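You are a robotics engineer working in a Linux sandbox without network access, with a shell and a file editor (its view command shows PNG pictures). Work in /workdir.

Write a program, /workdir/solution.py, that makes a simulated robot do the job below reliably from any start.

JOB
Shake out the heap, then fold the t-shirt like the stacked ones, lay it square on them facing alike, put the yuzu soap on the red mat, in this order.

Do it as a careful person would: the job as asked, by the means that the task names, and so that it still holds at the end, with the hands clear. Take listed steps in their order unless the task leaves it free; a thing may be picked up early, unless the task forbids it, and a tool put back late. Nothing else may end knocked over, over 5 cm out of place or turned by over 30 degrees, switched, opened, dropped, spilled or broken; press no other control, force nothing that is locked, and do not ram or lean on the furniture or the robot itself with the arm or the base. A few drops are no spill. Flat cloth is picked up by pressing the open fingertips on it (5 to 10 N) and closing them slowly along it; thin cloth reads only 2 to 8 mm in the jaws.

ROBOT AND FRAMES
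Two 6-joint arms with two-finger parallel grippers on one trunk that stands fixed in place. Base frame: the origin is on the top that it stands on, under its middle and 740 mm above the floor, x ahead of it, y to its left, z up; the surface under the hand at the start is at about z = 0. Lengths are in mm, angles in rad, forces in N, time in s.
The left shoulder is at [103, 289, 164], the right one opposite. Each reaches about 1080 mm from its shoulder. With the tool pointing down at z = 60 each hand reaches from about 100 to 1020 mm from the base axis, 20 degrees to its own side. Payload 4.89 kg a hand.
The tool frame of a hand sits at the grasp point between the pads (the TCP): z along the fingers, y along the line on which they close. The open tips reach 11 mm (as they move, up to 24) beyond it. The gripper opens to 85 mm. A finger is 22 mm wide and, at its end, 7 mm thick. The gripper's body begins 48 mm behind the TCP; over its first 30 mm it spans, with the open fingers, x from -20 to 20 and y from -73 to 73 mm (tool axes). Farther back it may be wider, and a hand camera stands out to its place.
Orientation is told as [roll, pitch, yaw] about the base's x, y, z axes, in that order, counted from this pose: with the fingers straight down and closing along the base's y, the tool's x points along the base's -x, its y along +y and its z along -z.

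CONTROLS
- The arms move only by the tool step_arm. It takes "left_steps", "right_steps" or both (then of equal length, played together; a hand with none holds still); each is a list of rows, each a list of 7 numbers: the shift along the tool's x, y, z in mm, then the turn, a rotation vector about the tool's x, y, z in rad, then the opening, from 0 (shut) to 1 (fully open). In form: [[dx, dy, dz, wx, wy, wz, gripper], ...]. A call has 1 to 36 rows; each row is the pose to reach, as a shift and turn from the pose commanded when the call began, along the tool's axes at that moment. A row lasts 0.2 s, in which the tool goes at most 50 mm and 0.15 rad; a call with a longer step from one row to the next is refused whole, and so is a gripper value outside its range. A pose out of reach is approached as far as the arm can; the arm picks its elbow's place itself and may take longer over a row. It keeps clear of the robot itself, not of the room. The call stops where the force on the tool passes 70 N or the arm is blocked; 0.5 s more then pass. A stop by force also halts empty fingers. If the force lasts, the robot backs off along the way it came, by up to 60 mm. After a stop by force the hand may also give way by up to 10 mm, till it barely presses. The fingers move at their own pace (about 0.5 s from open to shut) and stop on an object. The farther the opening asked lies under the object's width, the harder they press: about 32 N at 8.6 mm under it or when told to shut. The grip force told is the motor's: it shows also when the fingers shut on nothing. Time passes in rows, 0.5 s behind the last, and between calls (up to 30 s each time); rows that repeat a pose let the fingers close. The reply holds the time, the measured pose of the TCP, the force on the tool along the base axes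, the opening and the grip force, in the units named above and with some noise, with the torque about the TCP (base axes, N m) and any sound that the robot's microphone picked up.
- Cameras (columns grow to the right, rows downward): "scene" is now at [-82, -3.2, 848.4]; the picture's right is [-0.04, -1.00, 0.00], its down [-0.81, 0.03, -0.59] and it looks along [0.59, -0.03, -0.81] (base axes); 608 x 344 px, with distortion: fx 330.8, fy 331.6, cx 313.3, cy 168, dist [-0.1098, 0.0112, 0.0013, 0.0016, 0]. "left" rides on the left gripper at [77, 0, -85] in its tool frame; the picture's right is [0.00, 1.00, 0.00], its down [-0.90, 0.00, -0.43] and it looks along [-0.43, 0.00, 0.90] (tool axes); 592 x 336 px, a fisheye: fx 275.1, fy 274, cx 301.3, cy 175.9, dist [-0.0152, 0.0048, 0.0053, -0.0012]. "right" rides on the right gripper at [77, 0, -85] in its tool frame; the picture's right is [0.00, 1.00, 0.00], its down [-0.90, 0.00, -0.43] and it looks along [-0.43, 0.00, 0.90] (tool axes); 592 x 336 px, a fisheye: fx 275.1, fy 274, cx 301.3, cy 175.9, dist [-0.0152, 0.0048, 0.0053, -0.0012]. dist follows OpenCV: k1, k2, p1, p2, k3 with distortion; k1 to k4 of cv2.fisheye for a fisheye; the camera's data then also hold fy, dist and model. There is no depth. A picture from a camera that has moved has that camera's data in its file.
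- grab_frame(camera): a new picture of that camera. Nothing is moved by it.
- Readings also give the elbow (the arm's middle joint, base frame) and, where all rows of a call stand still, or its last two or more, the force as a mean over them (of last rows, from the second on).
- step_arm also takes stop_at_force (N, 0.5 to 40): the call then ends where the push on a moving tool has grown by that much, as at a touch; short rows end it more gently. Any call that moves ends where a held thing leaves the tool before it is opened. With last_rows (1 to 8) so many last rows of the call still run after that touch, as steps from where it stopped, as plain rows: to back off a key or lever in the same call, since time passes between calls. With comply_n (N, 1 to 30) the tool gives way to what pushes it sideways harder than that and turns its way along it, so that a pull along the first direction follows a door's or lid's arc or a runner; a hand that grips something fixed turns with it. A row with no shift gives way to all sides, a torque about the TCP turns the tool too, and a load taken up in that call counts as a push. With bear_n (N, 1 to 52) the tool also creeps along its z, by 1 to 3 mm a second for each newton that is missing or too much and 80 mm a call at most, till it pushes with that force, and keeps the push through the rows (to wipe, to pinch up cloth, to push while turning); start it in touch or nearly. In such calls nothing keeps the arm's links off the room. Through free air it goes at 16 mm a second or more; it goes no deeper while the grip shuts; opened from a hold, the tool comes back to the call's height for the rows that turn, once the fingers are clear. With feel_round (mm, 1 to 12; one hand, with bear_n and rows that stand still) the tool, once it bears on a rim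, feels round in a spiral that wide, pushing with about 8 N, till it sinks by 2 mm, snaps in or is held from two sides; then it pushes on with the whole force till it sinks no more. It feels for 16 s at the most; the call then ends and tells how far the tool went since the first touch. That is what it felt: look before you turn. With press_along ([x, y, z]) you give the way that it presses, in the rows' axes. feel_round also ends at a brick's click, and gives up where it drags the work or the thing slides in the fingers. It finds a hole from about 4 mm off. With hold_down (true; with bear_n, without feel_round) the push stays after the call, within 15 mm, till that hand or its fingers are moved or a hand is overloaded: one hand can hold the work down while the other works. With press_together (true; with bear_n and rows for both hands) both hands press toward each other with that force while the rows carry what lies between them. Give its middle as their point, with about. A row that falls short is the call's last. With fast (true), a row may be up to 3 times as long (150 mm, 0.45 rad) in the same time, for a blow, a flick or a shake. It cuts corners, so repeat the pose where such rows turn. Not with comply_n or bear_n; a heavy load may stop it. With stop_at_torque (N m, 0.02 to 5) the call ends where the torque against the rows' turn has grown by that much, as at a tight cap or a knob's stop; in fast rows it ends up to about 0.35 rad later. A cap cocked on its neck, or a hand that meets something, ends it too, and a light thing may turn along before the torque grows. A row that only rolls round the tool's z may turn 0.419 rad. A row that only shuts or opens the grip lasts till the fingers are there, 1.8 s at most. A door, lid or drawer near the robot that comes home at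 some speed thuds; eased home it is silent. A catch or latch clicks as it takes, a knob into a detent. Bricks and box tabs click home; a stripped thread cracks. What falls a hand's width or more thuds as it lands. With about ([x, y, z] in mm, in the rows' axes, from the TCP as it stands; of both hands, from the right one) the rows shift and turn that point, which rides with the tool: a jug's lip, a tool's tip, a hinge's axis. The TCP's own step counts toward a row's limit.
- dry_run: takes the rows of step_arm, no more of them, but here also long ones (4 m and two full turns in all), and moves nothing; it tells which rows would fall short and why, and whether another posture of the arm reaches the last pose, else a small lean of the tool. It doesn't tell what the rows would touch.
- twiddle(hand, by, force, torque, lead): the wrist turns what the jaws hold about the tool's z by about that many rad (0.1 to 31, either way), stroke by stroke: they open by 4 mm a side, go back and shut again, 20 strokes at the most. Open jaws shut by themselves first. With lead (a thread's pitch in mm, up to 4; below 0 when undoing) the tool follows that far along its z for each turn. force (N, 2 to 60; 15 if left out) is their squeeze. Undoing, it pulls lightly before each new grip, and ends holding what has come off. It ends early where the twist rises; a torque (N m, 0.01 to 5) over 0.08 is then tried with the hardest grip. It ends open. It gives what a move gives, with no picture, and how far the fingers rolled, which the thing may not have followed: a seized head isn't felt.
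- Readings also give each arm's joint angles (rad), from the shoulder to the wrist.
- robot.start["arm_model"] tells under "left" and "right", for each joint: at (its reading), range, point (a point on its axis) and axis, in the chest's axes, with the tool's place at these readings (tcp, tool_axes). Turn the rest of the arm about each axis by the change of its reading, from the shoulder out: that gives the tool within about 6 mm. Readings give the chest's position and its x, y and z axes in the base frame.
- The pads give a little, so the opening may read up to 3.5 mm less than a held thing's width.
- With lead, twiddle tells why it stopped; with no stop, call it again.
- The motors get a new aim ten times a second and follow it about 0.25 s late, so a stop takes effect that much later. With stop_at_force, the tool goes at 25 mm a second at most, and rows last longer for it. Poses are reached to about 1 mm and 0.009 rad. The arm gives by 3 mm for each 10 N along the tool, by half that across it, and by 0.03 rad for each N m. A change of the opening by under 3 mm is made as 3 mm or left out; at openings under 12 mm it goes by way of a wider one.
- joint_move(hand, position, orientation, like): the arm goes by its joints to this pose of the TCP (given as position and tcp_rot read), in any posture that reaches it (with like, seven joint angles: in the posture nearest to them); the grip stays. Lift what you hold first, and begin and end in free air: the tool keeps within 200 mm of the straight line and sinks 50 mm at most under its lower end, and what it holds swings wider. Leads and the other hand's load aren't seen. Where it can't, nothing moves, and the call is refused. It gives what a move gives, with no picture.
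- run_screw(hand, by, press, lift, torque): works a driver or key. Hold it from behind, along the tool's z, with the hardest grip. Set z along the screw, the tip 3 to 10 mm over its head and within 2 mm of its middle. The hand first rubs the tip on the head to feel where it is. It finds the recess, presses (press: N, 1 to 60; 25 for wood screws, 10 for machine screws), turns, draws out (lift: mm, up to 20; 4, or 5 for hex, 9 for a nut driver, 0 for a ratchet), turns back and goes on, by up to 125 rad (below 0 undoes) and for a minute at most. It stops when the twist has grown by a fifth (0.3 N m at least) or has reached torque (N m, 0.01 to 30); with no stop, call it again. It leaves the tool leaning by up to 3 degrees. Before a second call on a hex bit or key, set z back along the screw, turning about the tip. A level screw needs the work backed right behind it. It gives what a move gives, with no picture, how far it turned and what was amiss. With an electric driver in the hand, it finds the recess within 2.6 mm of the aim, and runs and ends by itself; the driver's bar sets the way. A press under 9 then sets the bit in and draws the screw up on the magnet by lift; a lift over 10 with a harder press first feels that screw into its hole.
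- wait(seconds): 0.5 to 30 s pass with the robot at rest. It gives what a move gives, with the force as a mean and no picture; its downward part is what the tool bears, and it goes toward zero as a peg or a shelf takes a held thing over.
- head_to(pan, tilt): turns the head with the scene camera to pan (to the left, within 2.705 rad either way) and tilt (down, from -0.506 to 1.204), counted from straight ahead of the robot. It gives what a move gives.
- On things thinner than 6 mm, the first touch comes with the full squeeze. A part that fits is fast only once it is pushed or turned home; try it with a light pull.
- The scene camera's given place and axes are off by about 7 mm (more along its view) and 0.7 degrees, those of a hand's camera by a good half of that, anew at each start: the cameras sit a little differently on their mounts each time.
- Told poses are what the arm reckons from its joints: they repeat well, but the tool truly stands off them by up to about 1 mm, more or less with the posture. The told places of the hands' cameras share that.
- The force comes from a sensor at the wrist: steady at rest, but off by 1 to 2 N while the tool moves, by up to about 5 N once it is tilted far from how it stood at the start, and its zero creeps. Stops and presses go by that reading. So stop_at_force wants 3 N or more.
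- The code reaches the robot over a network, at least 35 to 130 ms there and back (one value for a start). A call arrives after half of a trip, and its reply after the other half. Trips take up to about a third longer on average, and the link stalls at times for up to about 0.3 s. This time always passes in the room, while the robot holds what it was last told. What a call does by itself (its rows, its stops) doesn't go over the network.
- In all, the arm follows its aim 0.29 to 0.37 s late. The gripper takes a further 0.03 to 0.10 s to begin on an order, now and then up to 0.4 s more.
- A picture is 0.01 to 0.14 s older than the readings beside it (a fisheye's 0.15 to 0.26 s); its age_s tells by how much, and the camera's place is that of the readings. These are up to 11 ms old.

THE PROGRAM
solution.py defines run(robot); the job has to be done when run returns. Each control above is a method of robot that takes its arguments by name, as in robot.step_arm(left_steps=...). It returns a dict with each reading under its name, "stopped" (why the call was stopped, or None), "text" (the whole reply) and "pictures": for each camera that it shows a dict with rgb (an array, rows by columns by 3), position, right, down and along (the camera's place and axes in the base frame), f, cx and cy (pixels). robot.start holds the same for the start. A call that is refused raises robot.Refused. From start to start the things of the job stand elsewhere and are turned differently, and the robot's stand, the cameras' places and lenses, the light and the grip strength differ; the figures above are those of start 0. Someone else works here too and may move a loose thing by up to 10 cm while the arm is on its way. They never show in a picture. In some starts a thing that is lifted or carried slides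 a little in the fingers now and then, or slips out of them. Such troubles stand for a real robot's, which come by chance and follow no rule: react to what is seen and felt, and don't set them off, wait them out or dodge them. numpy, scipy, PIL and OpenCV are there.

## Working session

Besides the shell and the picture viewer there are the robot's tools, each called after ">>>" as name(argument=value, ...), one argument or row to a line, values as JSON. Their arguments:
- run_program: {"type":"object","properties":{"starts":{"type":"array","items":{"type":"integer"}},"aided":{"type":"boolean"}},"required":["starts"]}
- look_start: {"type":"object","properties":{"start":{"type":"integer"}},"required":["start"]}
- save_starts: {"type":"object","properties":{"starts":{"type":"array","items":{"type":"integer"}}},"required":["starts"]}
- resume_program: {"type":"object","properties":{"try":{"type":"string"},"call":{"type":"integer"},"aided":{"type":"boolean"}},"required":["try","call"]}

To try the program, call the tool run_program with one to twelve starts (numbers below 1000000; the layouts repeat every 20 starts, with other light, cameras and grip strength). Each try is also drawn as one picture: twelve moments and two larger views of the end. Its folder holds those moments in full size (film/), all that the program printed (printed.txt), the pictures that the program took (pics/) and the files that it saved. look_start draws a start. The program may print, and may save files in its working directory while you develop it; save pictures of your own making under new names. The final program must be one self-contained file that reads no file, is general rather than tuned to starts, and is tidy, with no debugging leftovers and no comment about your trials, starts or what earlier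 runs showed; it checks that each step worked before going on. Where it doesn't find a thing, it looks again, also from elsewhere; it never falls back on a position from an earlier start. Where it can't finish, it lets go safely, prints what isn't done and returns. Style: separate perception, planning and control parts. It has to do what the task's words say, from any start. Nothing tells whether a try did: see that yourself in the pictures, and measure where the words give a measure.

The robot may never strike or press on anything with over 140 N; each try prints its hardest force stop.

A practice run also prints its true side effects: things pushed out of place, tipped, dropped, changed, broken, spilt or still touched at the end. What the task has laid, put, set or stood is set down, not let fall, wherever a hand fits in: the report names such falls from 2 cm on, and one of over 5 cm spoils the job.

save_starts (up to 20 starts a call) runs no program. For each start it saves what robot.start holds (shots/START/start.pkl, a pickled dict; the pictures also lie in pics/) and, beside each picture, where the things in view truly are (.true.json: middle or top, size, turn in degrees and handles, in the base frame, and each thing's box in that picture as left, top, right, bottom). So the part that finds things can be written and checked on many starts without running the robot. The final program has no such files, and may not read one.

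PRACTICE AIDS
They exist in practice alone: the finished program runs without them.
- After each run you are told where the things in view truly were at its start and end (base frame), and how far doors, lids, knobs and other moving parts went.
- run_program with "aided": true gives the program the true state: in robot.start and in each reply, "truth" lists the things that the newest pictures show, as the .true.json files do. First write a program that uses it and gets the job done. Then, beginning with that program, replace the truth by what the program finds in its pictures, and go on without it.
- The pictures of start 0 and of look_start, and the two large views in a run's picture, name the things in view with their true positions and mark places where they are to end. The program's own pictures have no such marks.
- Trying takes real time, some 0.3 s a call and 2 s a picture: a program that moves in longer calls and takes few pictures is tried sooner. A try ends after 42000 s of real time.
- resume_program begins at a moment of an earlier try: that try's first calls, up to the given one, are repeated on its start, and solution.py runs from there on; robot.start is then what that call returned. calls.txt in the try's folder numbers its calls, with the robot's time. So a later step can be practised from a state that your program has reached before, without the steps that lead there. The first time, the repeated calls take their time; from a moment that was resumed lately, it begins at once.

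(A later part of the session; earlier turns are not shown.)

```bash
cd /workdir/dev; cat src/c_plan* src/d_control*
```

```text
# ---------------------------------------------------------------- planning

Goal = namedtuple("Goal", "tip yaw lean opening", defaults=(None,) * 4)
Goal.__doc__ = """A hand's pose. tip lies between the fingertips, as high as the lower one. At yaw 0 the jaws close
along y. lean is the way and the angle by which the tips are swung out. What is None stays as it is."""
Leg = namedtuple("Leg", "goals pace rows", defaults=(45.0, 1))
Leg.__doc__ = """A straight way to a goal for each hand named, at pace mm a row and in at least so many rows."""
Pinch = namedtuple("Pinch", "anchor outward sideways inset")
Pinch.__doc__ = """One finger presses on the anchor, inset from the cloth's edge; the other sweeps in from outward.
At a corner, sideways points to its second edge."""

CLOSING_PACE, CREEP, SLOW, STEADY, BRISK, QUICK = 6.5, 12.0, 25.0, 45.0, 70.0, 110.0
UPRIGHT = vec(0, 0)
INSET, STRIP_INSET, PACKET_INSET = 27.0, 38.0, 55.0    # the more layers, the deeper a pinch has to be to catch all
SWEEP = 18.0    # the outer finger starts this far outside the edge
HOVER_Z, PILE_Z = 90.0, 46.0
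SCOOPING_LEAN, HANGING_LEAN, LAYING_LEAN = 0.3, 0.3, 0.45
PRESS, PRESS_GIVE = 7.0, 2.0    # the force with which a finger pins cloth, and how far the arm gives under it

OUT_OF_VIEW = {LEFT: Goal(vec(400, 340, 400), 0.0, UPRIGHT, 30.0), RIGHT: Goal(vec(400, -130, 400), 0.0, UPRIGHT, 30.0)}
ASIDE = {LEFT: Goal(vec(380, 610, 280), 0.0, UPRIGHT), RIGHT: Goal(vec(380, -330, 280), 0.0, UPRIGHT)}
HANGING_PLACE = vec(430, 110)
SOAP_REST = Box(vec(160, -170), heading(1.1), 100.0, 100.0)


def rest(rows=2):
    return Leg({}, rows=rows)


def closing_yaw(hand, way):
    """The yaw at which the jaws close along a way, with the hand's camera turned from the other hand."""
    middle = -SIDE[hand] * np.pi / 4
    return middle + wrap(angle_of(way) - np.pi / 2 - middle, np.pi)


def tip_pinch(points, direction):
    end, outward = tip_of(points, direction)
    return Pinch(end - 31 * outward, outward, None, 31.0)


def pinch_near(shirt, place):
    """A pinch at the sharpest end of the outline around a place."""
    distances = norm(shirt.outline - place)
    tip = most_jutting(shirt.outline[distances < distances.min() + 35], shirt.points, 50)
    near = shirt.points[norm(shirt.points - tip) < 55]
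    return tip_pinch(near, unit(tip - near.mean(0)))


def middle_pinch(points):
    return Pinch(points[norm(points - points.mean(0)).argmin()], LEFTWARD, None, INSET)


def lie_free(corners, clearance):
    """Whether both hands can take two corners at once without catching the shirt's other layer."""
    return (abs(corners[0].place[1] - corners[1].place[1]) > 220
            and all(corner.clearance > clearance or corner.from_crease < 60 for corner in corners))


def side_margin(inset):
    return min(0.6 * inset, FINGER_WIDTH)


def corner_pinch(points, outward, sideways, inset=INSET, aim=None):
    """A pinch across the edge toward outward, at its corner toward sideways."""
    corner = points[np.argmax(points @ (outward + sideways if aim is None else aim))]
    guess = Pinch(corner - inset * outward - side_margin(inset) * sideways, outward, sideways, inset)
    return refit(guess, points) or guess


def end_pinches(points, outward, inset=INSET, left_way=LEFTWARD):
    """A pinch for each hand at the corners of the cloth's end toward outward."""
    return share_out([corner_pinch(points, outward, way * left_of(outward), inset) for way in (1, -1)], left_way)


def side_pinches(points, axis, outward):
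    """The pinches on one side of a flat shirt: at the corner of the hem and at the sleeve."""
    return corner_pinch(points, outward, -axis), corner_pinch(points, outward, axis, aim=outward + 0.55 * axis)


def drawn_out(anchor, neck, axis, outward):
    """Where a pinch at a sleeve would lie if the sleeve had no pleat and a little slack."""
    back, out = min((neck - anchor) @ axis, 105), (anchor - neck) @ outward
    return neck - back * axis + np.clip(72 + 1.5 * back, out - 8, out + 25) * outward


def refit(pinch, points):
    """The pinch where these points of the cloth put it; None if they show no such edge near it."""
    near = points[norm(points - pinch.anchor) < 75]
    if len(near) < 100:
        return None
    if pinch.sideways is None:
        fitted = tip_pinch(near, pinch.outward)
        return fitted if (fitted.anchor - pinch.anchor) @ pinch.outward < 36 else None
    anchor = pinch.anchor
    for way, gap in 2 * ((pinch.sideways, side_margin(pinch.inset)), (pinch.outward, pinch.inset)):
        reach = np.median(extent(near, anchor - 30 * way, way)) - 30
        anchor = anchor + way * (reach - gap if np.isfinite(reach) else 0)
    return pinch._replace(anchor=anchor) if norm(anchor - pinch.anchor) < 40 else None


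def share_out(pinches, left_way=LEFTWARD):
    """Two pinches by hand: the left one takes that which lies farther along left_way."""
    return dict(zip(HANDS, sorted(pinches, key=lambda pinch: -pinch.anchor @ left_way)))


def over_pinches(pinches, z, open_by=1.0):
    openings = {hand: open_by * (pinch.inset + SWEEP) for hand, pinch in pinches.items()}
    return {hand: Goal(at(pinch.anchor + pinch.outward * (openings[hand] / 2 + 1), z), closing_yaw(hand, pinch.outward),
                       UPRIGHT, openings[hand]) for hand, pinch in pinches.items()}


def closing_legs(pinches, depths, most_leans):
    """The jaws close while the finger on the anchor stays in its place, on cloth of that depth.

    The hand leans to keep the other finger down on the table, where it gathers the lowest layer too.
    """
    def scooping(hand, goal):
        slope = (1.6 * depths[hand] - 1.9) / max(goal.opening, depths[hand] + FINGER_THICKNESS + 2)
        lean = max(min(slope, most_leans[hand]), 0.0)
        z = max(depths[hand] - (goal.opening + FINGER_THICKNESS) * np.sin(lean), 0.0) - PRESS_GIVE
        return goal._replace(tip=at(goal.tip, z), lean=-lean * pinches[hand].outward)

    steps = round((max(pinch.inset for pinch in pinches.values()) + SWEEP) / CLOSING_PACE)
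    return [Leg({hand: scooping(hand, goal) for hand, goal in over_pinches(pinches, 0, open_by).items()})
            for open_by in (1, *np.linspace(1, 0, steps + 1))]


def shifted(goals, by, opening=None):
    return {hand: Goal(goal.tip + by, opening=opening) for hand, goal in goals.items()}


def shaking_legs(goals):
    return [Leg(shifted(goals, vec(swing, 0, -0.7 * abs(swing))), QUICK) for swing in (50, -50, 50, 0)]


def trailing_legs(hand, holds, z):
    """One hand lifts the shirt, shakes it and, from height z, draws it out on the table; the other lets go."""
    other, side = OTHER[hand], SIDE[hand]
    top = {hand: Goal(vec(430, 100 - 240 * side, 690), 0.0, vec(0, -1.1 * side))}
    end = vec(430, 420, 120) if hand == LEFT else vec(430, -160, 170)
    return [Leg({hand: Goal(at(holds, 120)), other: Goal(opening=40.0)}, BRISK, 2),
            Leg({hand: Goal(at((holds + top[hand].tip[:2]) / 2, 400), 0.0, vec(0, -0.6 * side)), other: ASIDE[other]}, BRISK),
            Leg(top, BRISK), *shaking_legs(top), Leg({hand: Goal(at(top[hand].tip, z))}, BRISK),
            Leg({hand: Goal(end, lean=vec(0, -0.5 * side)), other: OUT_OF_VIEW[other]}, 60.0), rest(1)]


class Span(namedtuple("Span", "width twists skew", defaults=(0.0,))):
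    """Both hands on one edge: how far apart they are, each one's yaw against the edge, and the edge's own turn."""

    @classmethod
    def of(cls, goals, inward=None):
        """With the way in which the cloth lies from the hands, the skew is that which it needs once it is turned over."""
        facing = angle_of(left_of(goals[RIGHT].tip - goals[LEFT].tip))
        return cls(norm((goals[LEFT].tip - goals[RIGHT].tip)[:2]), {hand: goals[hand].yaw - facing for hand in HANDS},
                   0.0 if inward is None else wrap(angle_of(inward) - facing))

    def goals(self, middle, z, forward=AHEAD, lean=0.0):
        """The hands side by side, their tips swung back by lean."""
        facing = angle_of(forward) + self.skew
        return {hand: Goal(at(middle + SIDE[hand] * self.width / 2 * left_of(heading(facing)), z),
                           facing + self.twists[hand], -lean * forward) for hand in HANDS}


def roomy_place(room, wish, forward, needs):
    """The place near a wish from which each point (along, across, margin) has its margin of free table around it."""
    along, across, margins = np.transpose(needs)
    places = Grid(wish - 100, wish + 101, 5.0).points.reshape(-1, 2)
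    points = places[:, None] + along[:, None] * forward + across[:, None] * left_of(forward)
    lack = np.maximum(margins - TABLE.sample(room, points), 0).sum(1)
    return places[np.argmin(norm(places - wish) + 5 * lack)]


def laying_legs(span, length, end, forward, floor=0.0, drag=30.0):
    """A cloth that hangs by length is laid forward, and dragged a little so that it ends taut."""
    return [Leg(span.goals(end - (length + drag) * forward, floor + length + 12, forward, HANGING_LEAN), 55.0), rest(3),
            Leg(span.goals(end - 0.6 * drag * forward, floor + 22, forward, LAYING_LEAN), 40.0),
            Leg(span._replace(width=span.width - 4).goals(end, floor + 11, forward, LAYING_LEAN), CREEP)]


def turning_legs(span, length):
    """A hanging cloth is turned by a quarter and laid toward the right, so that the held edge can be taken anew."""
    start, end = vec(440, 220), vec(440, 0)
    return [Leg(span.goals((HANGING_PLACE + start) / 2, length + 15, heading(np.pi / 4)), BRISK),
            Leg(span.goals(start, length - 40, LEFTWARD), BRISK), Leg(span.goals(start, 240, LEFTWARD, -0.2), BRISK),
            Leg(span.goals(end + 20 * LEFTWARD, 22, LEFTWARD, -LAYING_LEAN)),
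            Leg(span._replace(width=span.width - 4).goals(end, 11, LEFTWARD, -LAYING_LEAN), CREEP)]


def leaving_legs(goals, forward, inset):
    """The jaws open and draw off forward, so that the edge slides from them and falls flat."""
    def drawn_off(by, rise, lean):
        return {hand: Goal(goal.tip + at(by * forward, rise), lean=-lean * forward) for hand, goal in goals.items()}

    return [Leg(shifted(goals, at(10 * forward, 0), 30.0), rows=2),
            Leg(drawn_off(inset + SWEEP, 14, HANGING_LEAN), 18.0), Leg(drawn_off(inset + 8, 110, 0), BRISK)]


def folding_legs(goals, places, line, inward, z):
    """Each hand swings inward and comes down, at height z, on the mirror image of its place in a fold line."""
    radii = {hand: (line - place) @ inward for hand, place in places.items()}
    steps = 8 if max(radii.values()) < 160 else 12

    def swung(hand, share):
        start, end = goals[hand].tip, at(places[hand] + 2 * radii[hand] * inward, z)
        rise = vec(0, 0, 0.78 * radii[hand] * np.sin(np.pi * share))
        return Goal(start + (end - start) * (1 - np.cos(np.pi * share)) / 2 + rise, lean=-inward * LAYING_LEAN * share)

    return [Leg({hand: swung(hand, share) for hand in HANDS}) for share in np.arange(1, steps + 1) / steps]


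def peeling_legs(goals, inward, length, shares):
    """The held end of a cloth is drawn up over the rest, by shares of its length, without dragging the other end."""
    return [Leg(shifted(goals, length * at(inward * share, share ** 0.8)), 35.0) for share in shares]


def stacking_legs(goals, inward, length, end, forward):
    """A folded shirt is lifted clear, carried over and laid on the stack with its other face up."""
    span = Span.of(goals, inward)
    return [*peeling_legs(goals, inward, length, (0.7, 1.0)), Leg(shifted(goals, at(inward * length, length + 75))),
            Leg(span.goals(end - length * forward, length + 80, forward, HANGING_LEAN)),
            *laying_legs(span, length, end, forward, PILE_Z, 15.0)]


def way_round_heap(points):
    """Places on the near side of the heap."""
    near, left = max(points[:, 0].min() - 50, 190), max(points[:, 1].max() + 50, 300)
    return [vec(420, left), vec(near + 60, left - 40), vec(near, left - 140), vec(near, 0)]


def way_round_stack(stack, mat):
    """Places on the near side of the stack."""
    before = -stack.length / 2 - 45
    return [stack.point(before, stack.width / 2), stack.point(before, stack.local(mat.centre)[1] + 30)]


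def carrying_legs(hand, foot, start, way, target, z):
    """A low carry along that part of a way which still lies ahead; it ends squared to the target."""
    ahead = [place for place in way if norm(place - target.centre) < norm(start - target.centre)]
    return [Leg({hand: Goal(at(start, z))}), *(Leg({hand: Goal(at(place, z), angle_of(place - foot[:2]))}) for place in ahead),
            Leg({hand: Goal(at(target.centre, z), closing_yaw(hand, left_of(target.axis)))})]


# ----------------------------------------------------------------- control

TCP_TO_WRIST, LINK_RADIUS, FINGER_RADIUS = 242.0, 68.0, 15.0
NEAREST, FARTHEST, ARM_LENGTH, ARM_OFFSET, WRIST_OFFSET = 262.0, 905.0, 785.0, 127.0, 100.0
YAW_RANGE, FIRM_GRIP = 2.95, 15.0
ROW_SHIFT, ROW_TURN, FAST_FACTOR, MOST_ROWS = 49.0, 0.145, 3.0, 36


def tool_axes(yaw=0.0, lean=UPRIGHT):
    upright = Rotation.from_euler("z", yaw).as_matrix() @ np.diag([-1.0, 1.0, -1.0])
    return Rotation.from_rotvec([lean[1], -lean[0], 0.0]).as_matrix() @ upright


def tcp_pose(goal):
    axes = tool_axes(goal.yaw, goal.lean)
    drop = abs(axes[2, 0]) * FINGER_WIDTH / 2 + abs(axes[2, 1]) * (goal.opening / 2 + FINGER_THICKNESS)
    return goal.tip + vec(0, 0, drop) - tip_reach(goal.opening) * axes[:, 2], axes


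def within_reach(goal, foot, side):
    """The goal with the least change of lean and yaw that lets the arm on this foot get there."""
    def wrists(leans):
        angles = norm(leans)[:, None]
        along = np.hstack([leans * np.sinc(angles / np.pi), -np.cos(angles)])
        return goal.tip - (TCP_TO_WRIST + tip_reach(goal.opening)) * along - foot

    def excess(leans):
        wrist = wrists(leans)
        farthest = np.hypot(WRIST_OFFSET + np.sqrt(np.maximum(ARM_LENGTH ** 2 - wrist[:, 2] ** 2, 0)), ARM_OFFSET)
        radius = norm(wrist[:, :2])
        return radius - np.clip(radius, NEAREST, np.minimum(farthest, FARTHEST))

    helpful = unit(goal.tip[:2] - foot[:2]) * np.sign(excess(goal.lean[None])[0])
    leans = goal.lean * np.linspace(1, 0 if goal.lean @ helpful < 0 else 1, 40)[:, None]
    pitch = heading(goal.yaw)    # leaning this way keeps both fingertips level
    way = unit(0.8 * pitch * (pitch @ helpful) + 0.2 * helpful)
    leans = np.vstack([leans, leans[-1] + way * np.linspace(0, 0.9, 90)[:, None]])
    lean = leans[np.argmin(abs(excess(leans)))]
    wrist = wrists(lean[None])[0, :2]
    swing = angle_of(wrist) + side * np.arcsin(min(ARM_OFFSET / norm(wrist), 1))
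    return goal._replace(lean=lean, yaw=np.clip(goal.yaw, swing - YAW_RANGE, swing + YAW_RANGE))


class Arms:
    """Moves both hands along legs and keeps the newest readings."""

    def __init__(self, robot):
        self.robot = robot
        self.reading = robot.start
        self.feet = {hand: self._joints(hand)[0] for hand in HANDS}
        self.sent = {hand: self.pose(hand) for hand in HANDS}
        self.aim = {}
        for hand, (position, axes) in self.sent.items():
            opening = min(self.opening(hand), FULL_OPENING)
            self.aim[hand] = Goal(position + tip_reach(opening) * axes[:, 2], angle_of(-axes[:2, 0]), UPRIGHT, opening)

    def time(self):
        return self.reading["time_s"]

    def opening(self, hand):
        return float(self.reading[hand + "_gripper_width"])

    def holds(self, hand):
        """Whether the jaws are told to shut and have something between them."""
        return self.aim[hand].opening < 1 and self.opening(hand) > 0.6

    def pose(self, hand):
        """The TCP's measured position and the tool's axes."""
        turn = Rotation.from_euler("xyz", self.reading[hand + "_tcp_rot"]).as_matrix()
        return vec(*self.reading[hand + "_position"]), turn @ tool_axes()

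    def tip_height(self, hand):
        return self.aim[hand].tip[2] + (self.pose(hand)[0] - tcp_pose(self.reachable(hand, self.aim[hand]))[0])[2]

    def reachable(self, hand, goal):
        return within_reach(goal, self.feet[hand], SIDE[hand])

    def arm_links(self, hand):
        """An arm from its foot to the TCP, as round links."""
        foot, shoulder, _, elbow, wrist, knuckle, _ = self._joints(hand)
        inward, (position, axes) = shoulder - foot, self.pose(hand)
        chain = [at(foot, 0), foot, foot + 1.15 * inward, shoulder, elbow + inward, elbow, wrist, knuckle,
                 position - TCP_TO_WRIST * axes[:, 2], position]
        return [(start, end, LINK_RADIUS) for start, end in zip(chain, chain[1:])]

    def finger_links(self, hand):
        (position, axes), half, reach = self.pose(hand), self.opening(hand) / 2, tip_reach(self.opening(hand))
        return [(position + axes @ vec(0, side * (half + 5), reach - 6), position + axes @ vec(0, side * (half + 16), reach - 50),
                 FINGER_RADIUS) for side in (1, -1)]

    def picture(self, camera):
        return self.robot.grab_frame(camera=camera)["pictures"][camera]

    def turn_head(self, pan, tilt):
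        if norm(vec(pan, tilt) - self.reading["head pan, tilt"]) > 0.03:
            self.reading = self.robot.head_to(pan=pan, tilt=tilt)

    def move(self, *legs, **options):
        """Follows the legs. Tells whether a touch that was asked for ended them; any other stop is a failure."""
        fast = max(leg.pace for leg in legs) > STEADY
        path = self._path(legs, FAST_FACTOR if fast else 1.0)
        if fast:
            options["fast"] = True
        for indices in np.array_split(np.arange(len(path)), -(-len(path) // MOST_ROWS)):
            rows = path[indices[0]:indices[-1] + 1]
            self.reading = self.robot.step_arm(**self._steps(rows), **options)
            stopped = self.reading["stopped"]
            missed = max([self._update_aim(hand, rows, "bear_n" in options) for hand in rows[0]])
            if stopped and "stop_at_force" in options and "as was asked" in stopped:
                return True
            if stopped or missed > 25:
                raise Failed(stopped or "a hand did not get where it was sent")
        return False

    def tighten(self, hands):
        """Jaws that have stopped on bunched cloth hold it softly; eased and shut again, they press in full."""
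        for _ in range(3):
            steps = {hand + "_steps": [[0.0] * 6 + [opening / FULL_OPENING] for opening in (self.opening(hand) + 3.5, 0.0)]
                     for hand in hands if self.reading[hand + "_grip_force"] < FIRM_GRIP}
            if steps:
                self.reading = self.robot.step_arm(**steps)

    def _joints(self, hand):
        """A point on each joint's axis, from the foot to the wrist."""
        model = self.robot.start["arm_model"][hand]
        turn, shift = np.eye(3), vec(*self.reading["chest position"])
        points = []
        for point, axis, zero, now in zip(model["point"], model["axis"], model["at"], self.reading[hand + "_joint angles"]):
            points.append(turn @ point + shift)
            step = Rotation.from_rotvec(turn @ axis * (now - zero)).as_matrix()
            turn, shift = step @ turn, step @ (shift - points[-1]) + points[-1]
        return points

    def _row(self, hand, start, end, share):
        goal = Goal(*(a + share * (b - a) for a, b in zip(start, end)))
        return goal, tcp_pose(self.reachable(hand, goal))

    def _path(self, legs, factor):
        """For each row, the goal and the TCP's pose of each hand that the legs name."""
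        hands = [hand for hand in HANDS if any(hand in leg.goals for leg in legs)] or HANDS
        path = [{hand: (self.aim[hand], self.sent[hand]) for hand in hands}]
        for leg in legs:
            start = {hand: path[-1][hand][0] for hand in hands}
            end = {hand: Goal(*(old if new is None else new for old, new in zip(goal, leg.goals.get(hand, Goal()))))
                   for hand, goal in start.items()}
            need = max(max(norm(end[h].tip - start[h].tip),
                           330 * np.hypot(end[h].yaw - start[h].yaw, norm(end[h].lean - start[h].lean))) for h in hands)
            count = max(leg.rows, int(np.ceil(need / leg.pace)))
            for share in np.arange(1, count + 1) / count:
                path += self._bridge(path[-1], {h: self._row(h, start[h], end[h], share) for h in hands}, factor)
        return path[1:]

    @staticmethod
    def _bridge(before, after, factor):
        """The row after, led in by as many rows as the limits on a row's step ask for."""
        steps = {hand: (position - before[hand][1][0], Rotation.from_matrix(before[hand][1][1].T @ axes).as_rotvec())
                 for hand, (_, (position, axes)) in after.items()}
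        need = max(max(norm(shift) / ROW_SHIFT, norm(turn) / ROW_TURN) for shift, turn in steps.values())
        count = int(need / factor) + 1
        return [{hand: (after[hand][0], (before[hand][1][0] + share * shift,
                                         before[hand][1][1] @ Rotation.from_rotvec(share * turn).as_matrix()))
                 for hand, (shift, turn) in steps.items()} for share in np.arange(1, count + 1) / count]

    def _steps(self, rows):
        steps = {}
        for hand in rows[0]:
            origin, frame = self.sent[hand]
            steps[hand + "_steps"] = [
                [*(frame.T @ (position - origin)).tolist(), *Rotation.from_matrix(frame.T @ axes).as_rotvec().tolist(),
                 float(np.clip(goal.opening / FULL_OPENING, 0, 1))] for goal, (position, axes) in (row[hand] for row in rows)]
        return steps

    def _update_aim(self, hand, rows, crept):
        """Notes where the hand now stands commanded, and tells by how much it missed its last row."""
        measured = self.pose(hand)
        goal, pose = rows[-1][hand]
        missed = norm(measured[0] - pose[0])
        if self.reading["stopped"]:
            goal, pose = min((row[hand] for row in rows), key=lambda row: norm(measured[0] - row[1][0]))
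        cut_short = self.reading["stopped"] or missed > 25 or "short by" in self.reading["text"]
        at_ease = (len(rows) > 1 and norm(pose[0] - rows[-2][hand][1][0]) < 0.5
                   and norm(vec(*self.reading[hand + "_ft_force"])) < 3)
        if cut_short or crept:
            goal = goal._replace(tip=goal.tip + measured[0] - pose[0])
        self.aim[hand], self.sent[hand] = goal, measured if cut_short or crept or at_ease else pose
        return missed
```

```bash
cd /workdir/dev; cat src/e_job* src/x_dev*
```

```text
class Eyes:
    """Takes pictures, corrects the cameras' told places, and hands the pictures to the perception."""

    def __init__(self, arms):
        self.arms = arms
        self.table = self.free = np.ones(TABLE.shape, bool)    # the table's top, with and without the tray
        self.scene_error = np.zeros(3)
        self.errors = {hand: camera_error(arms.picture(hand), *arms.pose(hand), arms.opening(hand)) for hand in HANDS}

    def scene(self, *heights):
        return self._views("scene", TABLE, map(TABLE.lifted, heights))

    def close_up(self, hand, centre, reach, *heights):
        grid = Grid(centre - reach, centre + reach, 1.5)
        return self._views(hand, grid, map(grid.lifted, heights))

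    def shirt(self):
        view, = self.scene(CLOTH_Z)
        cloths = view.cloths(self.free)
        return Shirt(TABLE.points[cloths[0]], TABLE.outline(cloths[0]), view.prints(cloths[0])) if cloths else None

    def cloth_near(self, hand, place):
        view, = self.close_up(hand, place, 110, CLOTH_Z)
        cloths = view.cloths(TABLE.sample(self.free, view.grid.points) > 0.5, in_shade=True)
        return view.grid.points[np.any(cloths, 0)] if cloths else np.empty((0, 2))

    def soap_near(self, hand, place, reach):
        view, = self.close_up(hand, place, reach, SOAP_Z)
        return find_soap(view, TABLE.sample(self.table, view.grid.points) > 0.5)

    def hanging_print(self):
        """Whether the shirt that hangs between the hands shows its print to the robot."""
        grid = Grid((0, HANGING_PLACE[1] - 200), (500, HANGING_PLACE[1] + 200), 2.5)
        view, = self._views("scene", grid, [grid.lifted(HANGING_PLACE[0])[..., ::-1]])
        return any(view.prints(cloth) for cloth in view.cloths()[:1])

    def _views(self, camera, grid, layers):
        picture = self.arms.picture(camera)
        if camera in HANDS:
            error, links = self.errors[camera] @ camera_axes(picture), self.arms.finger_links(camera)
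        else:
            error, links = self.scene_error, self.arms.arm_links(LEFT) + self.arms.arm_links(RIGHT)
        picture = {**picture, "position": picture["position"] + error}
        return [View(picture, grid, points, links) for points in layers]


# --------------------------------------------------------------------- job

HEAD_POSES = ((0.08, 1.03), (-0.2, 0.95), (0.35, 0.95))
TIME_LIMIT, MOST_STAGES, MOST_HANGS = 1200.0, 80, 7
TWO_LAYERS, ALL_LAYERS = 1.7, 5.0    # least readings of the jaws on the shirt, and on the folded shirt
FOLD_TOLERANCE, PILE_TOLERANCE, PRINT_TOLERANCE = 25.0, 23.0, 40.0
FOLD_BULGE = 7.0    # by this much a shirt with soft folds looks larger than their lines make it
HEM_TUCK = 26.0    # the hem is aimed so far short of the collar, so that it doesn't show
LANDING_LAG = vec(6, 4)    # a shirt that is laid on the stack ends so far behind and to the right of its aim
LEFT_FROM = 280.0    # beyond this y the left hand makes a first grip
UNTWISTED = {LEFT: 0.0, RIGHT: 0.0}


class Job:
    """The steps of the job. Each stage of the shirt's way checks how it lies, acts, and returns the next stage."""

    def __init__(self, robot):
        self.arms = Arms(robot)
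        self.eyes = Eyes(self.arms)
        self.room = self.stack = self.emblem = self.mat = None
        self.shakes = self.hangs = self.flat_lays = self.carries = 0

    # Looking.

    def survey(self):
        """Finds the table, the mat, the stack and the tray, and sets the scene camera right by the hand's view of the mat."""
        self.arms.move(Leg(OUT_OF_VIEW, QUICK))
        for pose in HEAD_POSES:
            self.arms.turn_head(*pose)
            ground, mat_level, tray_level, stack_level = self.eyes.scene(0.0, MAT_Z, TRAY_Z, STACK_Z)
            table = find_table(ground)
            self.mat = mat = table is not None and find_mat(mat_level, table)
            self.stack, _ = mat and find_stack(stack_level, mat.centre) or (None, None)
            if self.stack:
                break
        else:
            raise Failed("the stack and the mat were not found")
        tray = find_tray(tray_level, self.stack, mat, table)
        self.stack, self.emblem = self.look_at_stack()
        error = self.mat.centre - mat.centre
        self.eyes.scene_error = at(error, 0) * (norm(error) < 45)
        self.eyes.table = TABLE.fill(TABLE.outline(table) + self.eyes.scene_error[:2])
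        self.eyes.free = self.eyes.table & ~TABLE.fill(tray.corners(5) + error) & (TABLE.points[..., 0] > 110)
        self.room = ndimage.distance_transform_edt(self.eyes.free) * TABLE.cell

    def look_at_shirt(self):
        for goals, pose in zip((OUT_OF_VIEW, ASIDE, ASIDE), HEAD_POSES):
            self.arms.move(Leg(goals, QUICK), rest(1))
            self.arms.turn_head(*pose)
            shirt = self.eyes.shirt()
            if shirt:
                return shirt
        raise Failed("the shirt was not found")

    def look_at_stack(self, height=STACK_Z):
        """Measures the mat and the stack, whose outline lies at that height, and finds the top shirt's print."""
        for back, z in ((0, 390), (60, 430), (-40, 350)):
            above = Goal(at(self.stack.point(-back), z), angle_of(self.stack.axis), UPRIGHT, FULL_OPENING)
            self.arms.move(Leg({LEFT: OUT_OF_VIEW[LEFT], RIGHT: above}, BRISK), rest(2))
            stack_level, mat_level = self.eyes.close_up(RIGHT, self.stack.centre, 330, height, MAT_Z)
            self.mat = find_mat(mat_level) or self.mat
            found = find_stack(stack_level, self.stack.centre)
            if found:
                return found
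        raise Failed("no squarely folded shirt shows on top of the stack")

    # Handling the soap.

    def search_soap(self, hand, places):
        for above in (at(place, z) for place in places for z in (240, 130)):
            self.arms.move(Leg({hand: Goal(above, 0.0, UPRIGHT, 75.0)}, BRISK), rest(2))
            soap = self.eyes.soap_near(hand, above[:2], 240)
            if soap:
                return soap
        raise Failed("the soap was not found")

    def take_soap(self, hand, soap):
        """Comes down in steps, follows the soap where it is seen anew, and grips it across its width."""
        for z in (110, 55, 55, 55):
            above = Goal(at(soap.centre, z), closing_yaw(hand, left_of(soap.axis)), UPRIGHT, 75.0)
            self.arms.move(Leg({hand: above}, BRISK), rest(2))
            before, soap = soap, self.eyes.soap_near(hand, soap.centre, 170) or soap
            if z < 100 and norm(soap.centre - before.centre) < 10:
                break
        self.arms.move(Leg({hand: Goal(at(soap.centre, 42), closing_yaw(hand, left_of(soap.axis)))}))
        if self.arms.move(Leg({hand: Goal(at(soap.centre, 14))}), stop_at_force=5):
            raise Failed("a finger came down on the soap")
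        for opening in (33.0, 19.0):    # the fingers lengthen as they close
            self.arms.move(Leg({hand: Goal(at(soap.centre, 5), opening=opening)}), rest(1))
            if opening + 2 < self.arms.opening(hand) < 45:
                return
        raise Failed("the jaws did not close on the soap")

    def move_soap(self, hand, place, way, target, z):
        """Carries the soap at height z and sets it down; takes it up again till it is seen within the target."""
        for _ in range(6):
            soap = self.search_soap(hand, [place, place + 110 * AHEAD, place + 120 * LEFTWARD, place - 120 * LEFTWARD])
            goal = target()
            if (abs(goal.local(soap.centre)) < vec(goal.length, goal.width) / 2 - 30).all():
                return
            try:
                self.take_soap(hand, soap)
                self.arms.move(*carrying_legs(hand, self.arms.feet[hand], self.arms.aim[hand].tip[:2], way, goal, z))
                self.arms.move(Leg({hand: Goal(at(goal.centre, -2))}), stop_at_force=4)
            except Failed:
                pass
            place = self.arms.aim[hand].tip[:2]
            self.arms.move(Leg({hand: Goal(opening=65.0)}), rest(1), Leg({hand: Goal(at(place, 100))}))
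        raise Failed("the soap could not be put in its place")

    def park_soap(self):
        """The soap lies where the shirt has to be spread, so it waits at a place that both hands reach."""
        heap = self.look_at_shirt()
        soap = find_soap(*self.eyes.scene(SOAP_Z), self.eyes.table)
        soap = soap or self.search_soap(LEFT, [vec(x, y) for y in (400, 150) for x in (600, 400)])
        self.move_soap(LEFT, soap.centre, way_round_heap(heap.points), lambda: SOAP_REST, 22)

    def put_soap_on_mat(self):
        def mat():
            self.mat = find_mat(*self.eyes.close_up(RIGHT, self.mat.centre, 200, MAT_Z)) or self.mat
            return self.mat

        self.move_soap(RIGHT, SOAP_REST.centre, way_round_stack(self.stack, self.mat), mat, 42)

    # Handling the shirt.

    def pinch(self, pinches, least=TWO_LAYERS):
        """Pinches up the cloth at each place, as the hand's own camera sees it, and tells where the hands hold it."""
        idle = {hand: ASIDE[hand] for hand in HANDS if not self.arms.holds(hand)}
        approach, held = Leg({**idle, **over_pinches(pinches, 170)}, QUICK), {}
        for _ in range(3):
            self.arms.move(approach, Leg(over_pinches(pinches, HOVER_Z), BRISK), rest(2))
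            pinches = {hand: refit(pinch, self.eyes.cloth_near(hand, pinch.anchor)) or pinch for hand, pinch in pinches.items()}
            down = over_pinches(pinches, 1.5)
            self.arms.move(Leg(over_pinches(pinches, 24)), Leg(down, CREEP), rest(1))
            depths = {hand: self.arms.tip_height(hand) for hand in pinches}
            leans = {hand: -self.arms.reachable(hand, down[hand]._replace(lean=-SCOOPING_LEAN * pinch.outward)).lean @ pinch.outward
                     for hand, pinch in pinches.items()}
            self.arms.move(*closing_legs(pinches, depths, leans), bear_n=PRESS)
            self.arms.tighten(pinches)
            held.update(pinches)
            pinches = {hand: pinch for hand, pinch in pinches.items() if self.arms.opening(hand) < least}
            if not pinches:
                return held
            approach = Leg(over_pinches(pinches, 10), rows=3)
        raise Failed("the jaws did not get hold of the cloth")

    def trail(self, hand):
        """Shakes the shirt in one hand and trails it over the table; gives a pinch at what hung lowest."""
        for z in (690, 440):
            self.arms.move(*trailing_legs(hand, self.arms.aim[hand].tip[:2], z))
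            shirt = self.eyes.shirt()
            pinch = shirt and tip_pinch(shirt.points, -SIDE[hand] * LEFTWARD)
            if pinch and norm(pinch.anchor - self.arms.aim[hand].tip[:2]) > 190:
                return pinch
        raise Failed("the shirt does not hang out")

    def hang(self, length, twists=None):
        """Lifts the shirt by both hands, draws it taut between them and shakes it."""
        self.hangs += 1
        if self.hangs > MOST_HANGS:
            raise Failed("the shirt does not come flat")
        span, z = Span.of(self.arms.aim), length + 26
        span = Span(max(span.width - 12, 200), twists or span.twists)
        self.arms.move(Leg(shifted(self.arms.aim, vec(0, 0, 70)), BRISK), Leg(span.goals(HANGING_PLACE, z), BRISK), rest(1))
        if not self.arms.move(Leg(span._replace(width=640).goals(HANGING_PLACE, z)), stop_at_force=3):
            raise Failed("the shirt did not come taut between the hands")
        span = span._replace(width=Span.of(self.arms.aim).width - 9)
        goals = span.goals(HANGING_PLACE, z)
        self.arms.move(Leg(goals), *shaking_legs(goals), rest(1))
        return span

    def let_go(self, forward, inset=INSET):
        """Leaves the edge that the hands have put down; where they can't draw off, they rise straight up."""
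        try:
            self.arms.move(*leaving_legs(self.arms.aim, forward, inset))
        except Failed:
            self.arms.move(Leg(shifted(self.arms.aim, 0, 30.0)), Leg(shifted(self.arms.aim, vec(0, 0, 110))))

    def lay(self, span, length, wish, forward=AHEAD, needs=()):
        """Lays the hanging shirt out on the free part of the table, with the held edge near a wished place."""
        end = roomy_place(self.room, wish, forward, [(INSET, way * span.width / 2, 35) for way in (1, -1)] + list(needs))
        self.arms.move(*laying_legs(span, length, end, forward))
        self.let_go(forward)

    def fold_side(self, points, neck, axis, outward, reach):
        """Folds one side in, sleeve and all, over the line that lies so far outward of the neck."""
        at_sleeve, at_hem = HANDS if outward[1] > 0 else HANDS[::-1]
        hem, sleeve = side_pinches(points, axis, outward)
        held = self.pinch({at_hem: hem, at_sleeve: sleeve})
        neck = neck + outward * ((held[at_hem].anchor - hem.anchor) @ outward)
        places = {at_hem: held[at_hem].anchor, at_sleeve: drawn_out(held[at_sleeve].anchor, neck, axis, outward)}
        self.arms.move(*folding_legs(self.arms.aim, places, neck + reach * outward, -outward, 14), rest(1))
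        self.let_go(-outward)

    def lift_packet(self, pinches, length):
        """Takes the open end of the folded shirt and lifts it a little. Gives the hands' poses at the grip;
        if a layer is seen to stay behind, the end is put back instead."""
        held = self.pinch(pinches, ALL_LAYERS)
        grip, outward = dict(self.arms.aim), held[LEFT].outward
        self.arms.move(*peeling_legs(grip, -outward, length, (0.1, 0.4)))
        if all(extent(self.eyes.cloth_near(hand, pinch.anchor), pinch.anchor, outward, (-15, 0, 15)).max() < -0.25 * length
               for hand, pinch in held.items()):
            return grip
        self.arms.move(*peeling_legs(grip, -outward, length, (0.1, 0.04)))
        self.let_go(outward, STRIP_INSET)
        return None

    # The stages of the shirt's way.

    def put_down(self):
        """After a mishap, whatever the hands still hold is set down in the middle of the table."""
        self.arms.move(Leg({hand: Goal(at(goal.tip, max(goal.tip[2], 120))) for hand, goal in self.arms.aim.items()}))
        holding = [hand for hand in HANDS if self.arms.holds(hand)]
        span = Span(200.0 if len(holding) == 2 else 0.0, UNTWISTED)
        self.arms.move(Leg({hand: ASIDE[hand]._replace(opening=40.0) for hand in HANDS if hand not in holding}, BRISK))
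        for z, opening in ((560, None), (40, None), (45, 40.0), (200, None)) if holding else ():
            goals = span.goals(vec(470, 150), z)
            self.arms.move(Leg({hand: goals[hand]._replace(opening=opening) for hand in holding}, BRISK, 2))
        return self.shake_out

    def shake_out(self):
        """Takes the heap by a jutting end; every other time by its middle, which undoes tangles that an end does not."""
        self.shakes, self.hangs = self.shakes + 1, 0
        try:
            shirt = self.look_at_shirt()
        except Failed:
            if self.carries:
                return self.take_back
            raise
        end = pinch_near(shirt, most_jutting(shirt.outline, shirt.points, 95))
        return self.spread_across(end if self.shakes % 2 else middle_pinch(shirt.points), 2)

    def spread_across(self, pinch, regrasps):
        """The hands take turns at the shirt's lowest end, which brings them to two far corners, and lay it out."""
        hand = RIGHT if pinch.anchor[1] < LEFT_FROM else LEFT
        self.pinch({hand: pinch})
        for _ in range(regrasps):
            self.pinch({OTHER[hand]: self.trail(hand)})
            hand = OTHER[hand]
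        self.lay(self.hang(340, UNTWISTED), 340, vec(655, 140))
        return self.spread_further

    def spread_further(self, forward=AHEAD, hem_tried=False):
        """Makes out how the shirt was laid, and goes on with the best corners that lie free."""
        shirt = self.look_at_shirt()
        lay = fit_lay(shirt, forward)
        if lay.match < 0.8:
            return self.shake_out
        if lie_free(lay.hem, 100) and not hem_tried:
            across = left_of(unit(lay.hem[0].place - lay.hem[1].place))
            return self.spread_by_hem(shirt, across * np.sign(across @ (lay.hem[0].place - shirt.points.mean(0))))
        if lie_free(lay.sleeves, 45):
            return self.spread_by_sleeves(shirt, lay.sleeves)
        return self.spread_across(tip_pinch(shirt.points, -forward), 1)

    def spread_by_sleeves(self, shirt, sleeves):
        """Laid out by its sleeves, the shirt shows both corners of its hem."""
        forward = heading(0.2)
        self.pinch(share_out([pinch_near(shirt, sleeve.place) for sleeve in sleeves]))
        self.lay(self.hang(370, UNTWISTED), 370, vec(660, 140), forward, [(-370, -SHIRT_WIDTH / 2, 40)])
        return lambda: self.spread_further(forward)

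    def spread_by_hem(self, shirt, outward, left_way=LEFTWARD):
        """Lays the shirt flat on its front with the collar toward the robot, after a half turn if it needs one."""
        self.pinch(end_pinches(shirt.points, outward, left_way=left_way))
        length = SHIRT_LENGTH - 12
        span = self.hang(length)
        if span.width < 1.1 * SHIRT_WIDTH and self.eyes.hanging_print():
            self.arms.move(*turning_legs(span, length))
            self.let_go(-LEFTWARD)
            return lambda: self.spread_by_hem(self.look_at_shirt(), -LEFTWARD, AHEAD)
        self.lay(span, length, vec(660, 85), needs=[(-355, -262, 22), (0, -SHIRT_WIDTH / 2, 40)])
        return self.fold_sides

    def fold_sides(self):
        """Folds both sides in, sleeves and all, to the width of the stacked shirts."""
        self.flat_lays += 1
        shirt = self.look_at_shirt()
        body = find_flat_body(shirt, 14 + 3 * self.flat_lays)
        if not body:
            return lambda: self.spread_further(hem_tried=True)
        neck = find_neck(shirt.points, body)
        axis = unit(neck - body.point(-body.length / 2))
        left, width = -left_of(axis), self.stack.width - FOLD_BULGE
        self.fold_side(shirt.points, neck, axis, left, width / 2)
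        shirt = self.look_at_shirt()
        edge = np.median(extent(shirt.points, neck, left, np.linspace(-430, -50, 11)))
        if not abs(edge - width / 2) < FOLD_TOLERANCE:
            raise Failed("the first side did not fold over")
        self.fold_side(shirt.points, neck, axis, -left, width - edge)
        return lambda: self.fold_in_half(axis)

    def fold_in_half(self, axis):
        """Draws the strip straight and folds the hem over the sleeves, up to the collar."""
        shirt = self.look_at_shirt()
        strip, unevenness = measure_body(shirt.points, axis, np.linspace(40, 400, 13))
        if not strip or max(abs(strip.width + FOLD_BULGE - self.stack.width), unevenness) > FOLD_TOLERANCE:
            raise Failed("the second side did not fold over")
        held, pull = self.pinch(end_pinches(shirt.points, -strip.axis, STRIP_INSET)), -90 * strip.axis
        drawn, places = shifted(self.arms.aim, at(pull, 20)), {hand: held[hand].anchor + pull for hand in HANDS}
        line = (places[LEFT] + places[RIGHT]) / 2 + ((SHIRT_LENGTH - HEM_TUCK) / 2 - STRIP_INSET) * strip.axis
        self.arms.move(Leg(drawn, SLOW), *folding_legs(drawn, places, line, strip.axis, 20), rest(1))
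        self.let_go(strip.axis, STRIP_INSET)
        return lambda: self.put_on_stack(strip.axis)

    def put_on_stack(self, axis):
        """Carries the folded shirt by two corners and lays it on the stack, front up and collar on collar."""
        self.stack, self.emblem = self.look_at_stack()
        for _ in range(3):
            shirt = self.look_at_shirt()
            packet, unevenness = measure_body(shirt.points, axis)
            if not packet or max(abs(packet.length - FOLD_BULGE - self.stack.length), unevenness) > FOLD_TOLERANCE:
                raise Failed("the shirt did not fold in half")
            pinches = end_pinches(shirt.points, packet.axis, PACKET_INSET)
            station = packet.local(pinches[LEFT].anchor / 2 + pinches[RIGHT].anchor / 2)[0]
            length = station + packet.length / 2 - FOLD_BULGE
            grip = self.lift_packet(pinches, length)
            if grip:
                self.carries += 1
                end = self.stack.point(*LANDING_LAG + (station, 0))
                self.arms.move(*stacking_legs(grip, -packet.axis, length, end, self.stack.axis))
                self.let_go(self.stack.axis, PACKET_INSET)
                return self.check_pile
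        raise Failed("the jaws did not get hold of all layers")

    def check_pile(self):
        """Done if the pile has kept its outline and shows a print where it did before; else the shirt comes off again."""
        try:
            pile, emblem = self.look_at_stack(PILE_Z + 16)
        except Failed:
            return self.take_back
        overhang = (abs(self.stack.local(pile.corners())) - vec(self.stack.length, self.stack.width) / 2).max()
        return None if overhang < PILE_TOLERANCE and norm(emblem - self.emblem) < PRINT_TOLERANCE else self.take_back

    def take_back(self):
        """Plucks the shirt off the stack by its top layer, reaching no deeper than it must."""
        over = {RIGHT: Goal(at(self.stack.centre, 130), angle_of(self.stack.axis), UPRIGHT, 45.0)}
        for z in PILE_Z + vec(8, -2, -12, -20):
            self.arms.move(Leg(over, BRISK), Leg({RIGHT: Goal(at(self.stack.centre, z))}), rest(1),
                           Leg({RIGHT: Goal(opening=0.0)}, rows=6))
            if self.arms.holds(RIGHT):
                self.arms.move(Leg(shifted(over, vec(0, 0, 400))))
                break
        raise Failed("the shirt did not lie square on the stack")

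    def fold_and_stack(self):
        stage, trouble = self.shake_out, "the shirt does not come flat"
        for _ in range(MOST_STAGES):
            try:
                stage = stage()
            except Failed as reason:
                stage, trouble = self.put_down, str(reason)
            if not stage:
                return
            if stage in (self.shake_out, self.take_back) and self.arms.time() > TIME_LIMIT:
                break
        raise Failed(trouble)

    def withdraw(self):
        self.arms.move(Leg({hand: Goal(at(goal.tip, max(goal.tip[2], 260)), opening=60.0) for hand, goal in self.arms.aim.items()}, BRISK))


def run(robot):
    job = Job(robot)
    steps = [("find the stack and the mat", job.survey), ("clear the soap out of the way", job.park_soap),
             ("shake out, fold and stack the t-shirt", job.fold_and_stack),
             ("put the soap on the mat", job.put_soap_on_mat)]
    while steps:
        try:
            steps[0][1]()
        except (Failed, robot.Refused) as reason:
            print(f"Not done: {'; '.join(name for name, _ in steps)}. Reason: {reason}.")
            break
        steps.pop(0)
    job.withdraw()


import pickle, time, sys, traceback
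STARTS=%STARTS%
_run=run
def run(robot):
    G=globals(); t0=time.time(); f=open('log.txt','w'); S={'n':0,'T':{},'job':None}
    p=vec(*robot.start['left_position'],*robot.start['right_position']); idx=min(STARTS,key=lambda k:norm(p-STARTS[k]))
    np.set_printoptions(precision=2,suppress=True,linewidth=250)
    def log(*a): print(*a,file=f,flush=True)
    def where():
        fr=sys._getframe(); names=[]
        while fr:
            if isinstance(fr.f_locals.get('self'),Job) and fr.f_code.co_name not in('<lambda>','<dictcomp>','<genexpr>','<listcomp>','fold_and_stack'): names.append(fr.f_code.co_name); S['job']=fr.f_locals['self']
            fr=fr.f_back
        return '.'.join(names[::-1])
    def truth(r):
        for t in r.get('truth') or []:
            k=t['name']
            if k.startswith('folded'): k+=str(int(t.get('centre',t.get('top',[0,0,0]))[2]//12))
            S['T'][k]=t
    class Proxy:
        start=robot.start; Refused=robot.Refused; head_to=staticmethod(robot.head_to)
        def step_arm(s,**k):
            r=robot.step_arm(**k)
            log(f"  t={r['time_s']} real={time.time()-t0:.0f} {where()}",*[f"{h[0]}:{np.round(r[h+'_position'])} F{np.round(r[h+'_ft_force'])} w{r[h+'_gripper_width']} g{r[h+'_grip_force']:.0f}" for h in HANDS],str(r['stopped'] or '')[:110],*[l[:200] for l in r['text'].split('\n') if 'sound' in l or 'short by' in l])
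            return r
        def grab_frame(s,camera,tag=''):
            r=robot.grab_frame(camera=camera); truth(r); S['n']+=1; w=where(); A=S['job'].arms; name=f"d{S['n']:03d}_{w}{tag}_{camera}"; E=getattr(S['job'],'eyes',None); pic=dict(r['pictures'][camera]); err=np.zeros(3)
            if E: err=E.scene_error if camera=='scene' else E.errors[camera]@camera_axes(pic); pic['position']=pic['position']+err
            pickle.dump(dict(pic=pic,err=err,stack=S['job'].stack and tuple(S['job'].stack) if E else None,truth=dict(S['T']),reading={k:v for k,v in A.reading.items() if k not in('pictures','text')},links2=A.arm_links(LEFT)+A.arm_links(RIGHT) if camera=='scene' else A.finger_links(camera)),open(name+'.pkl','wb'))
            t=S['T'].get('blue t-shirt'); log('PIC',name,*([t.get('lies_open'),t.get('own_corners'),t.get('neck')] if t and camera=='scene' else []))
            return r
    P=Proxy(); truth(robot.start)
    def show(v):
        if isinstance(v,np.ndarray): return str(v) if v.size<5 else '..'
        if isinstance(v,(tuple,list)): return '('+' '.join(map(show,v))+')'
        if isinstance(v,dict): return '{'+' '.join(k[0]+':'+show(x) for k,x in v.items())+'}'
        return f'{v:.2f}' if isinstance(v,float) else str(v)
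    def watch(owner,name,before=None,after=None,tell=True):
        g=G[name] if owner is None else getattr(owner,name)
        def w(*a,**k):
            if before: before()
            r=g(*a,**k)
            if tell: log('=',name,show(r))
            if after: after()
            return r
        G.__setitem__(name,w) if owner is None else setattr(owner,name,w)
    pics=lambda tag,*cams:lambda:[P.grab_frame(c,tag) for c in cams]
    late=lambda fn:lambda:fn() if any(k in where() for k in('fold','put_on','hem')) else None
    for n in('find_mat','find_soap','find_stack','find_tray','measure_body','find_neck','fit_lay','camera_error','find_flat_body','pinch_near','roomy_place','end_pinches','side_pinches'): watch(None,n)
    g=refit
    def refit2(pinch,points):
        r=g(pinch,points)
        if sys._getframe(1).f_code.co_name!='corner_pinch': log('= refit',show(pinch.anchor),'->',r and show(r.anchor-pinch.anchor))
        return r
    G['refit']=refit2
    watch(Job,'hang',after=pics('+hang','scene')); watch(Eyes,'hanging_print'); watch(Arms,'tip_height')
    watch(Job,'pinch',after=late(pics('+held',*HANDS)),tell=False)
    watch(None,'leaving_legs',before=late(pics('+down','scene',*HANDS)),tell=False)
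    mv=Arms.move
    def move(self,*legs,**k):
        if self.time()>G.get('HARD_LIMIT',1e9) and 'soap' not in where() and 'withdraw' not in where() and not any(k in where() for k in('fold_','put_on','check','take_back')): raise robot.Refused('dev time limit')
        return mv(self,*legs,**k)
    Arms.move=move
    def pat():
        J=S['job'];s=J.stack
        J.arms.move(*[Leg({RIGHT:Goal(at(s.point(a,c),PILE_Z+z),angle_of(s.axis),UPRIGHT,75.)},STEADY,2) for a,c in((-95,45),(-95,-45),(-30,-45),(-30,45),(40,45),(40,-45)) for z in(55,11,11,55)])
        J.look_at_stack(62)
    if G.get('PAT',0): watch(Job,'check_pile',after=pat,tell=False)
    watch(Job,'put_down',after=pics('+put','scene'),tell=False)
    watch(Job,'withdraw',after=pics('+end','scene',RIGHT),tell=False)
    Failed.__init__=lambda s,m:log('FAILED',where(),m)
    G.update(%SETTINGS%); log('idx',idx,%SETTINGS%)
    try: _run(P)
    except Exception: log(traceback.format_exc()); print(traceback.format_exc()[-600:])
    log('TRUTH',S['T'])
```

```bash
cd /workdir/dev; cat stress.py; ls /tmp/st*.png; ls ../ ; ls ../runs | tail -30
```

```text
from tl import *
rng=np.random.default_rng(int(sys.argv[1]));ims=[];labs=[];cnt={}
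def aug(p):
    k=rng.uniform(-.08,.08);gain=np.exp(rng.uniform(-.25,.2));return {**p,'rgb':np.clip(p['rgb']*gain*np.exp([k,rng.uniform(-.03,.03),-k])+rng.normal(0,2,p['rgb'].shape),0,255).astype(np.uint8)}
def V(p,d,g,z): return View(p,g,g.lifted(z),links_of(d))
def survey(p,d):
    t=find_table(V(p,d,TABLE,0));m=t is not None and find_mat(V(p,d,TABLE,MAT_Z),t);s=m and find_stack(V(p,d,TABLE,STACK_Z),m.centre)
    if not s: return None
    tr=find_tray(V(p,d,TABLE,TRAY_Z),s[0],m,t);survey.free=t&~TABLE.fill(tr.corners(5))
    return np.r_[m.centre,s[0].centre,tr.corners().ravel()/3,np.sqrt(TABLE.area(t))/5]
def stack(p,d):
    c=d['stack'][0];g=Grid(c-330,c+330,1.5);s=find_stack(V(p,d,g,STACK_Z),c);m=find_mat(V(p,d,g,MAT_Z))
    return np.r_[s[0].corners().ravel(),s[1],m.centre]*2 if s and m else None
def mask(p,d):
    v=V(p,d,TABLE,CLOTH_Z);c=v.cloths(TABLE.sample(survey.free,TABLE.points-d['err'][:2])*(TABLE.points[...,0]>110)>.5)
    if not c: return None
    P=TABLE.points[c[0]];return np.r_[[(P@heading(a)).max() for a in np.arange(12)*np.pi/6],np.sqrt(TABLE.area(c[0]))*2,20*bool(v.prints(c[0]))*flat]
def near(p,d):
    c=np.array(d['reading'][cam+'_position'][:2]);g=Grid(c-110,c+110,1.5);v=V(p,d,g,CLOTH_Z);C=v.cloths(TABLE.sample(survey.free,g.points-E)>.5,in_shade=True)
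    if not C: return None
    return vec(g.area(np.any(C,0)&(norm(g.points-c)<70))/50)
def hanging(p,d):
    g=Grid((0,-90),(500,310),2.5);v=View(p,g,g.lifted(430)[...,::-1],links_of(d));return vec(20*any(v.prints(c) for c in v.cloths()[:1]))
for run in sys.argv[2:]:
  for D in sorted(glob.glob(f'/workdir/runs/{run}_start*')):
    for f in sorted(glob.glob(D+'/d*.pkl')):
        n=f[:-4];cam=n.split('_')[-1];flat='fold_sides' in n
        fn=survey if n.endswith('survey_scene') else stack if n.endswith('look_at_stack_right') else mask if n.endswith(('look_at_shirt_scene','trail_scene')) else near if '.pinch_' in n else hanging if n.endswith('by_hem_scene') else None
        if not fn or (fn is near and rng.random()<.5): continue
        d=load(f);p=aug(d['pic']);b,a=fn(p,d),fn(d['pic'],d)
        if cam=='scene':E=d['err'][:2]
        e=99 if a is None or b is None else abs(a-b).max();c=cnt.setdefault(fn.__name__,[0,0]);c[0]+=1
        if e>(25 if 'trail' in n else 9): c[1]+=1;ims.append(p['rgb'][...,::-1]);labs.append(f"{name(f)[:8]} {fn.__name__} e{e:.0f} {'origNone' if a is None else ''}")
print(cnt,labs);mont(ims[:30],f'/tmp/st{sys.argv[1]}.png',5,.6,labs[:30])
/tmp/st1.png
/tmp/st2.png
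__pycache__
dev
pics
runs
shots
solution.py
start0
017_start50
017_start51
017_start53
017_start54
017_start56
017_start57
017_start59
018_start42
018_start48
018_start57
019_start42
019_start44
019_start45
019_start48
019_start50
019_start51
019_start54
019_start57
020_start60
020_start61
020_start62
020_start63
020_start66
020_start67
020_start68
020_start69
020_start71
020_start72
020_start75
020_start76
```

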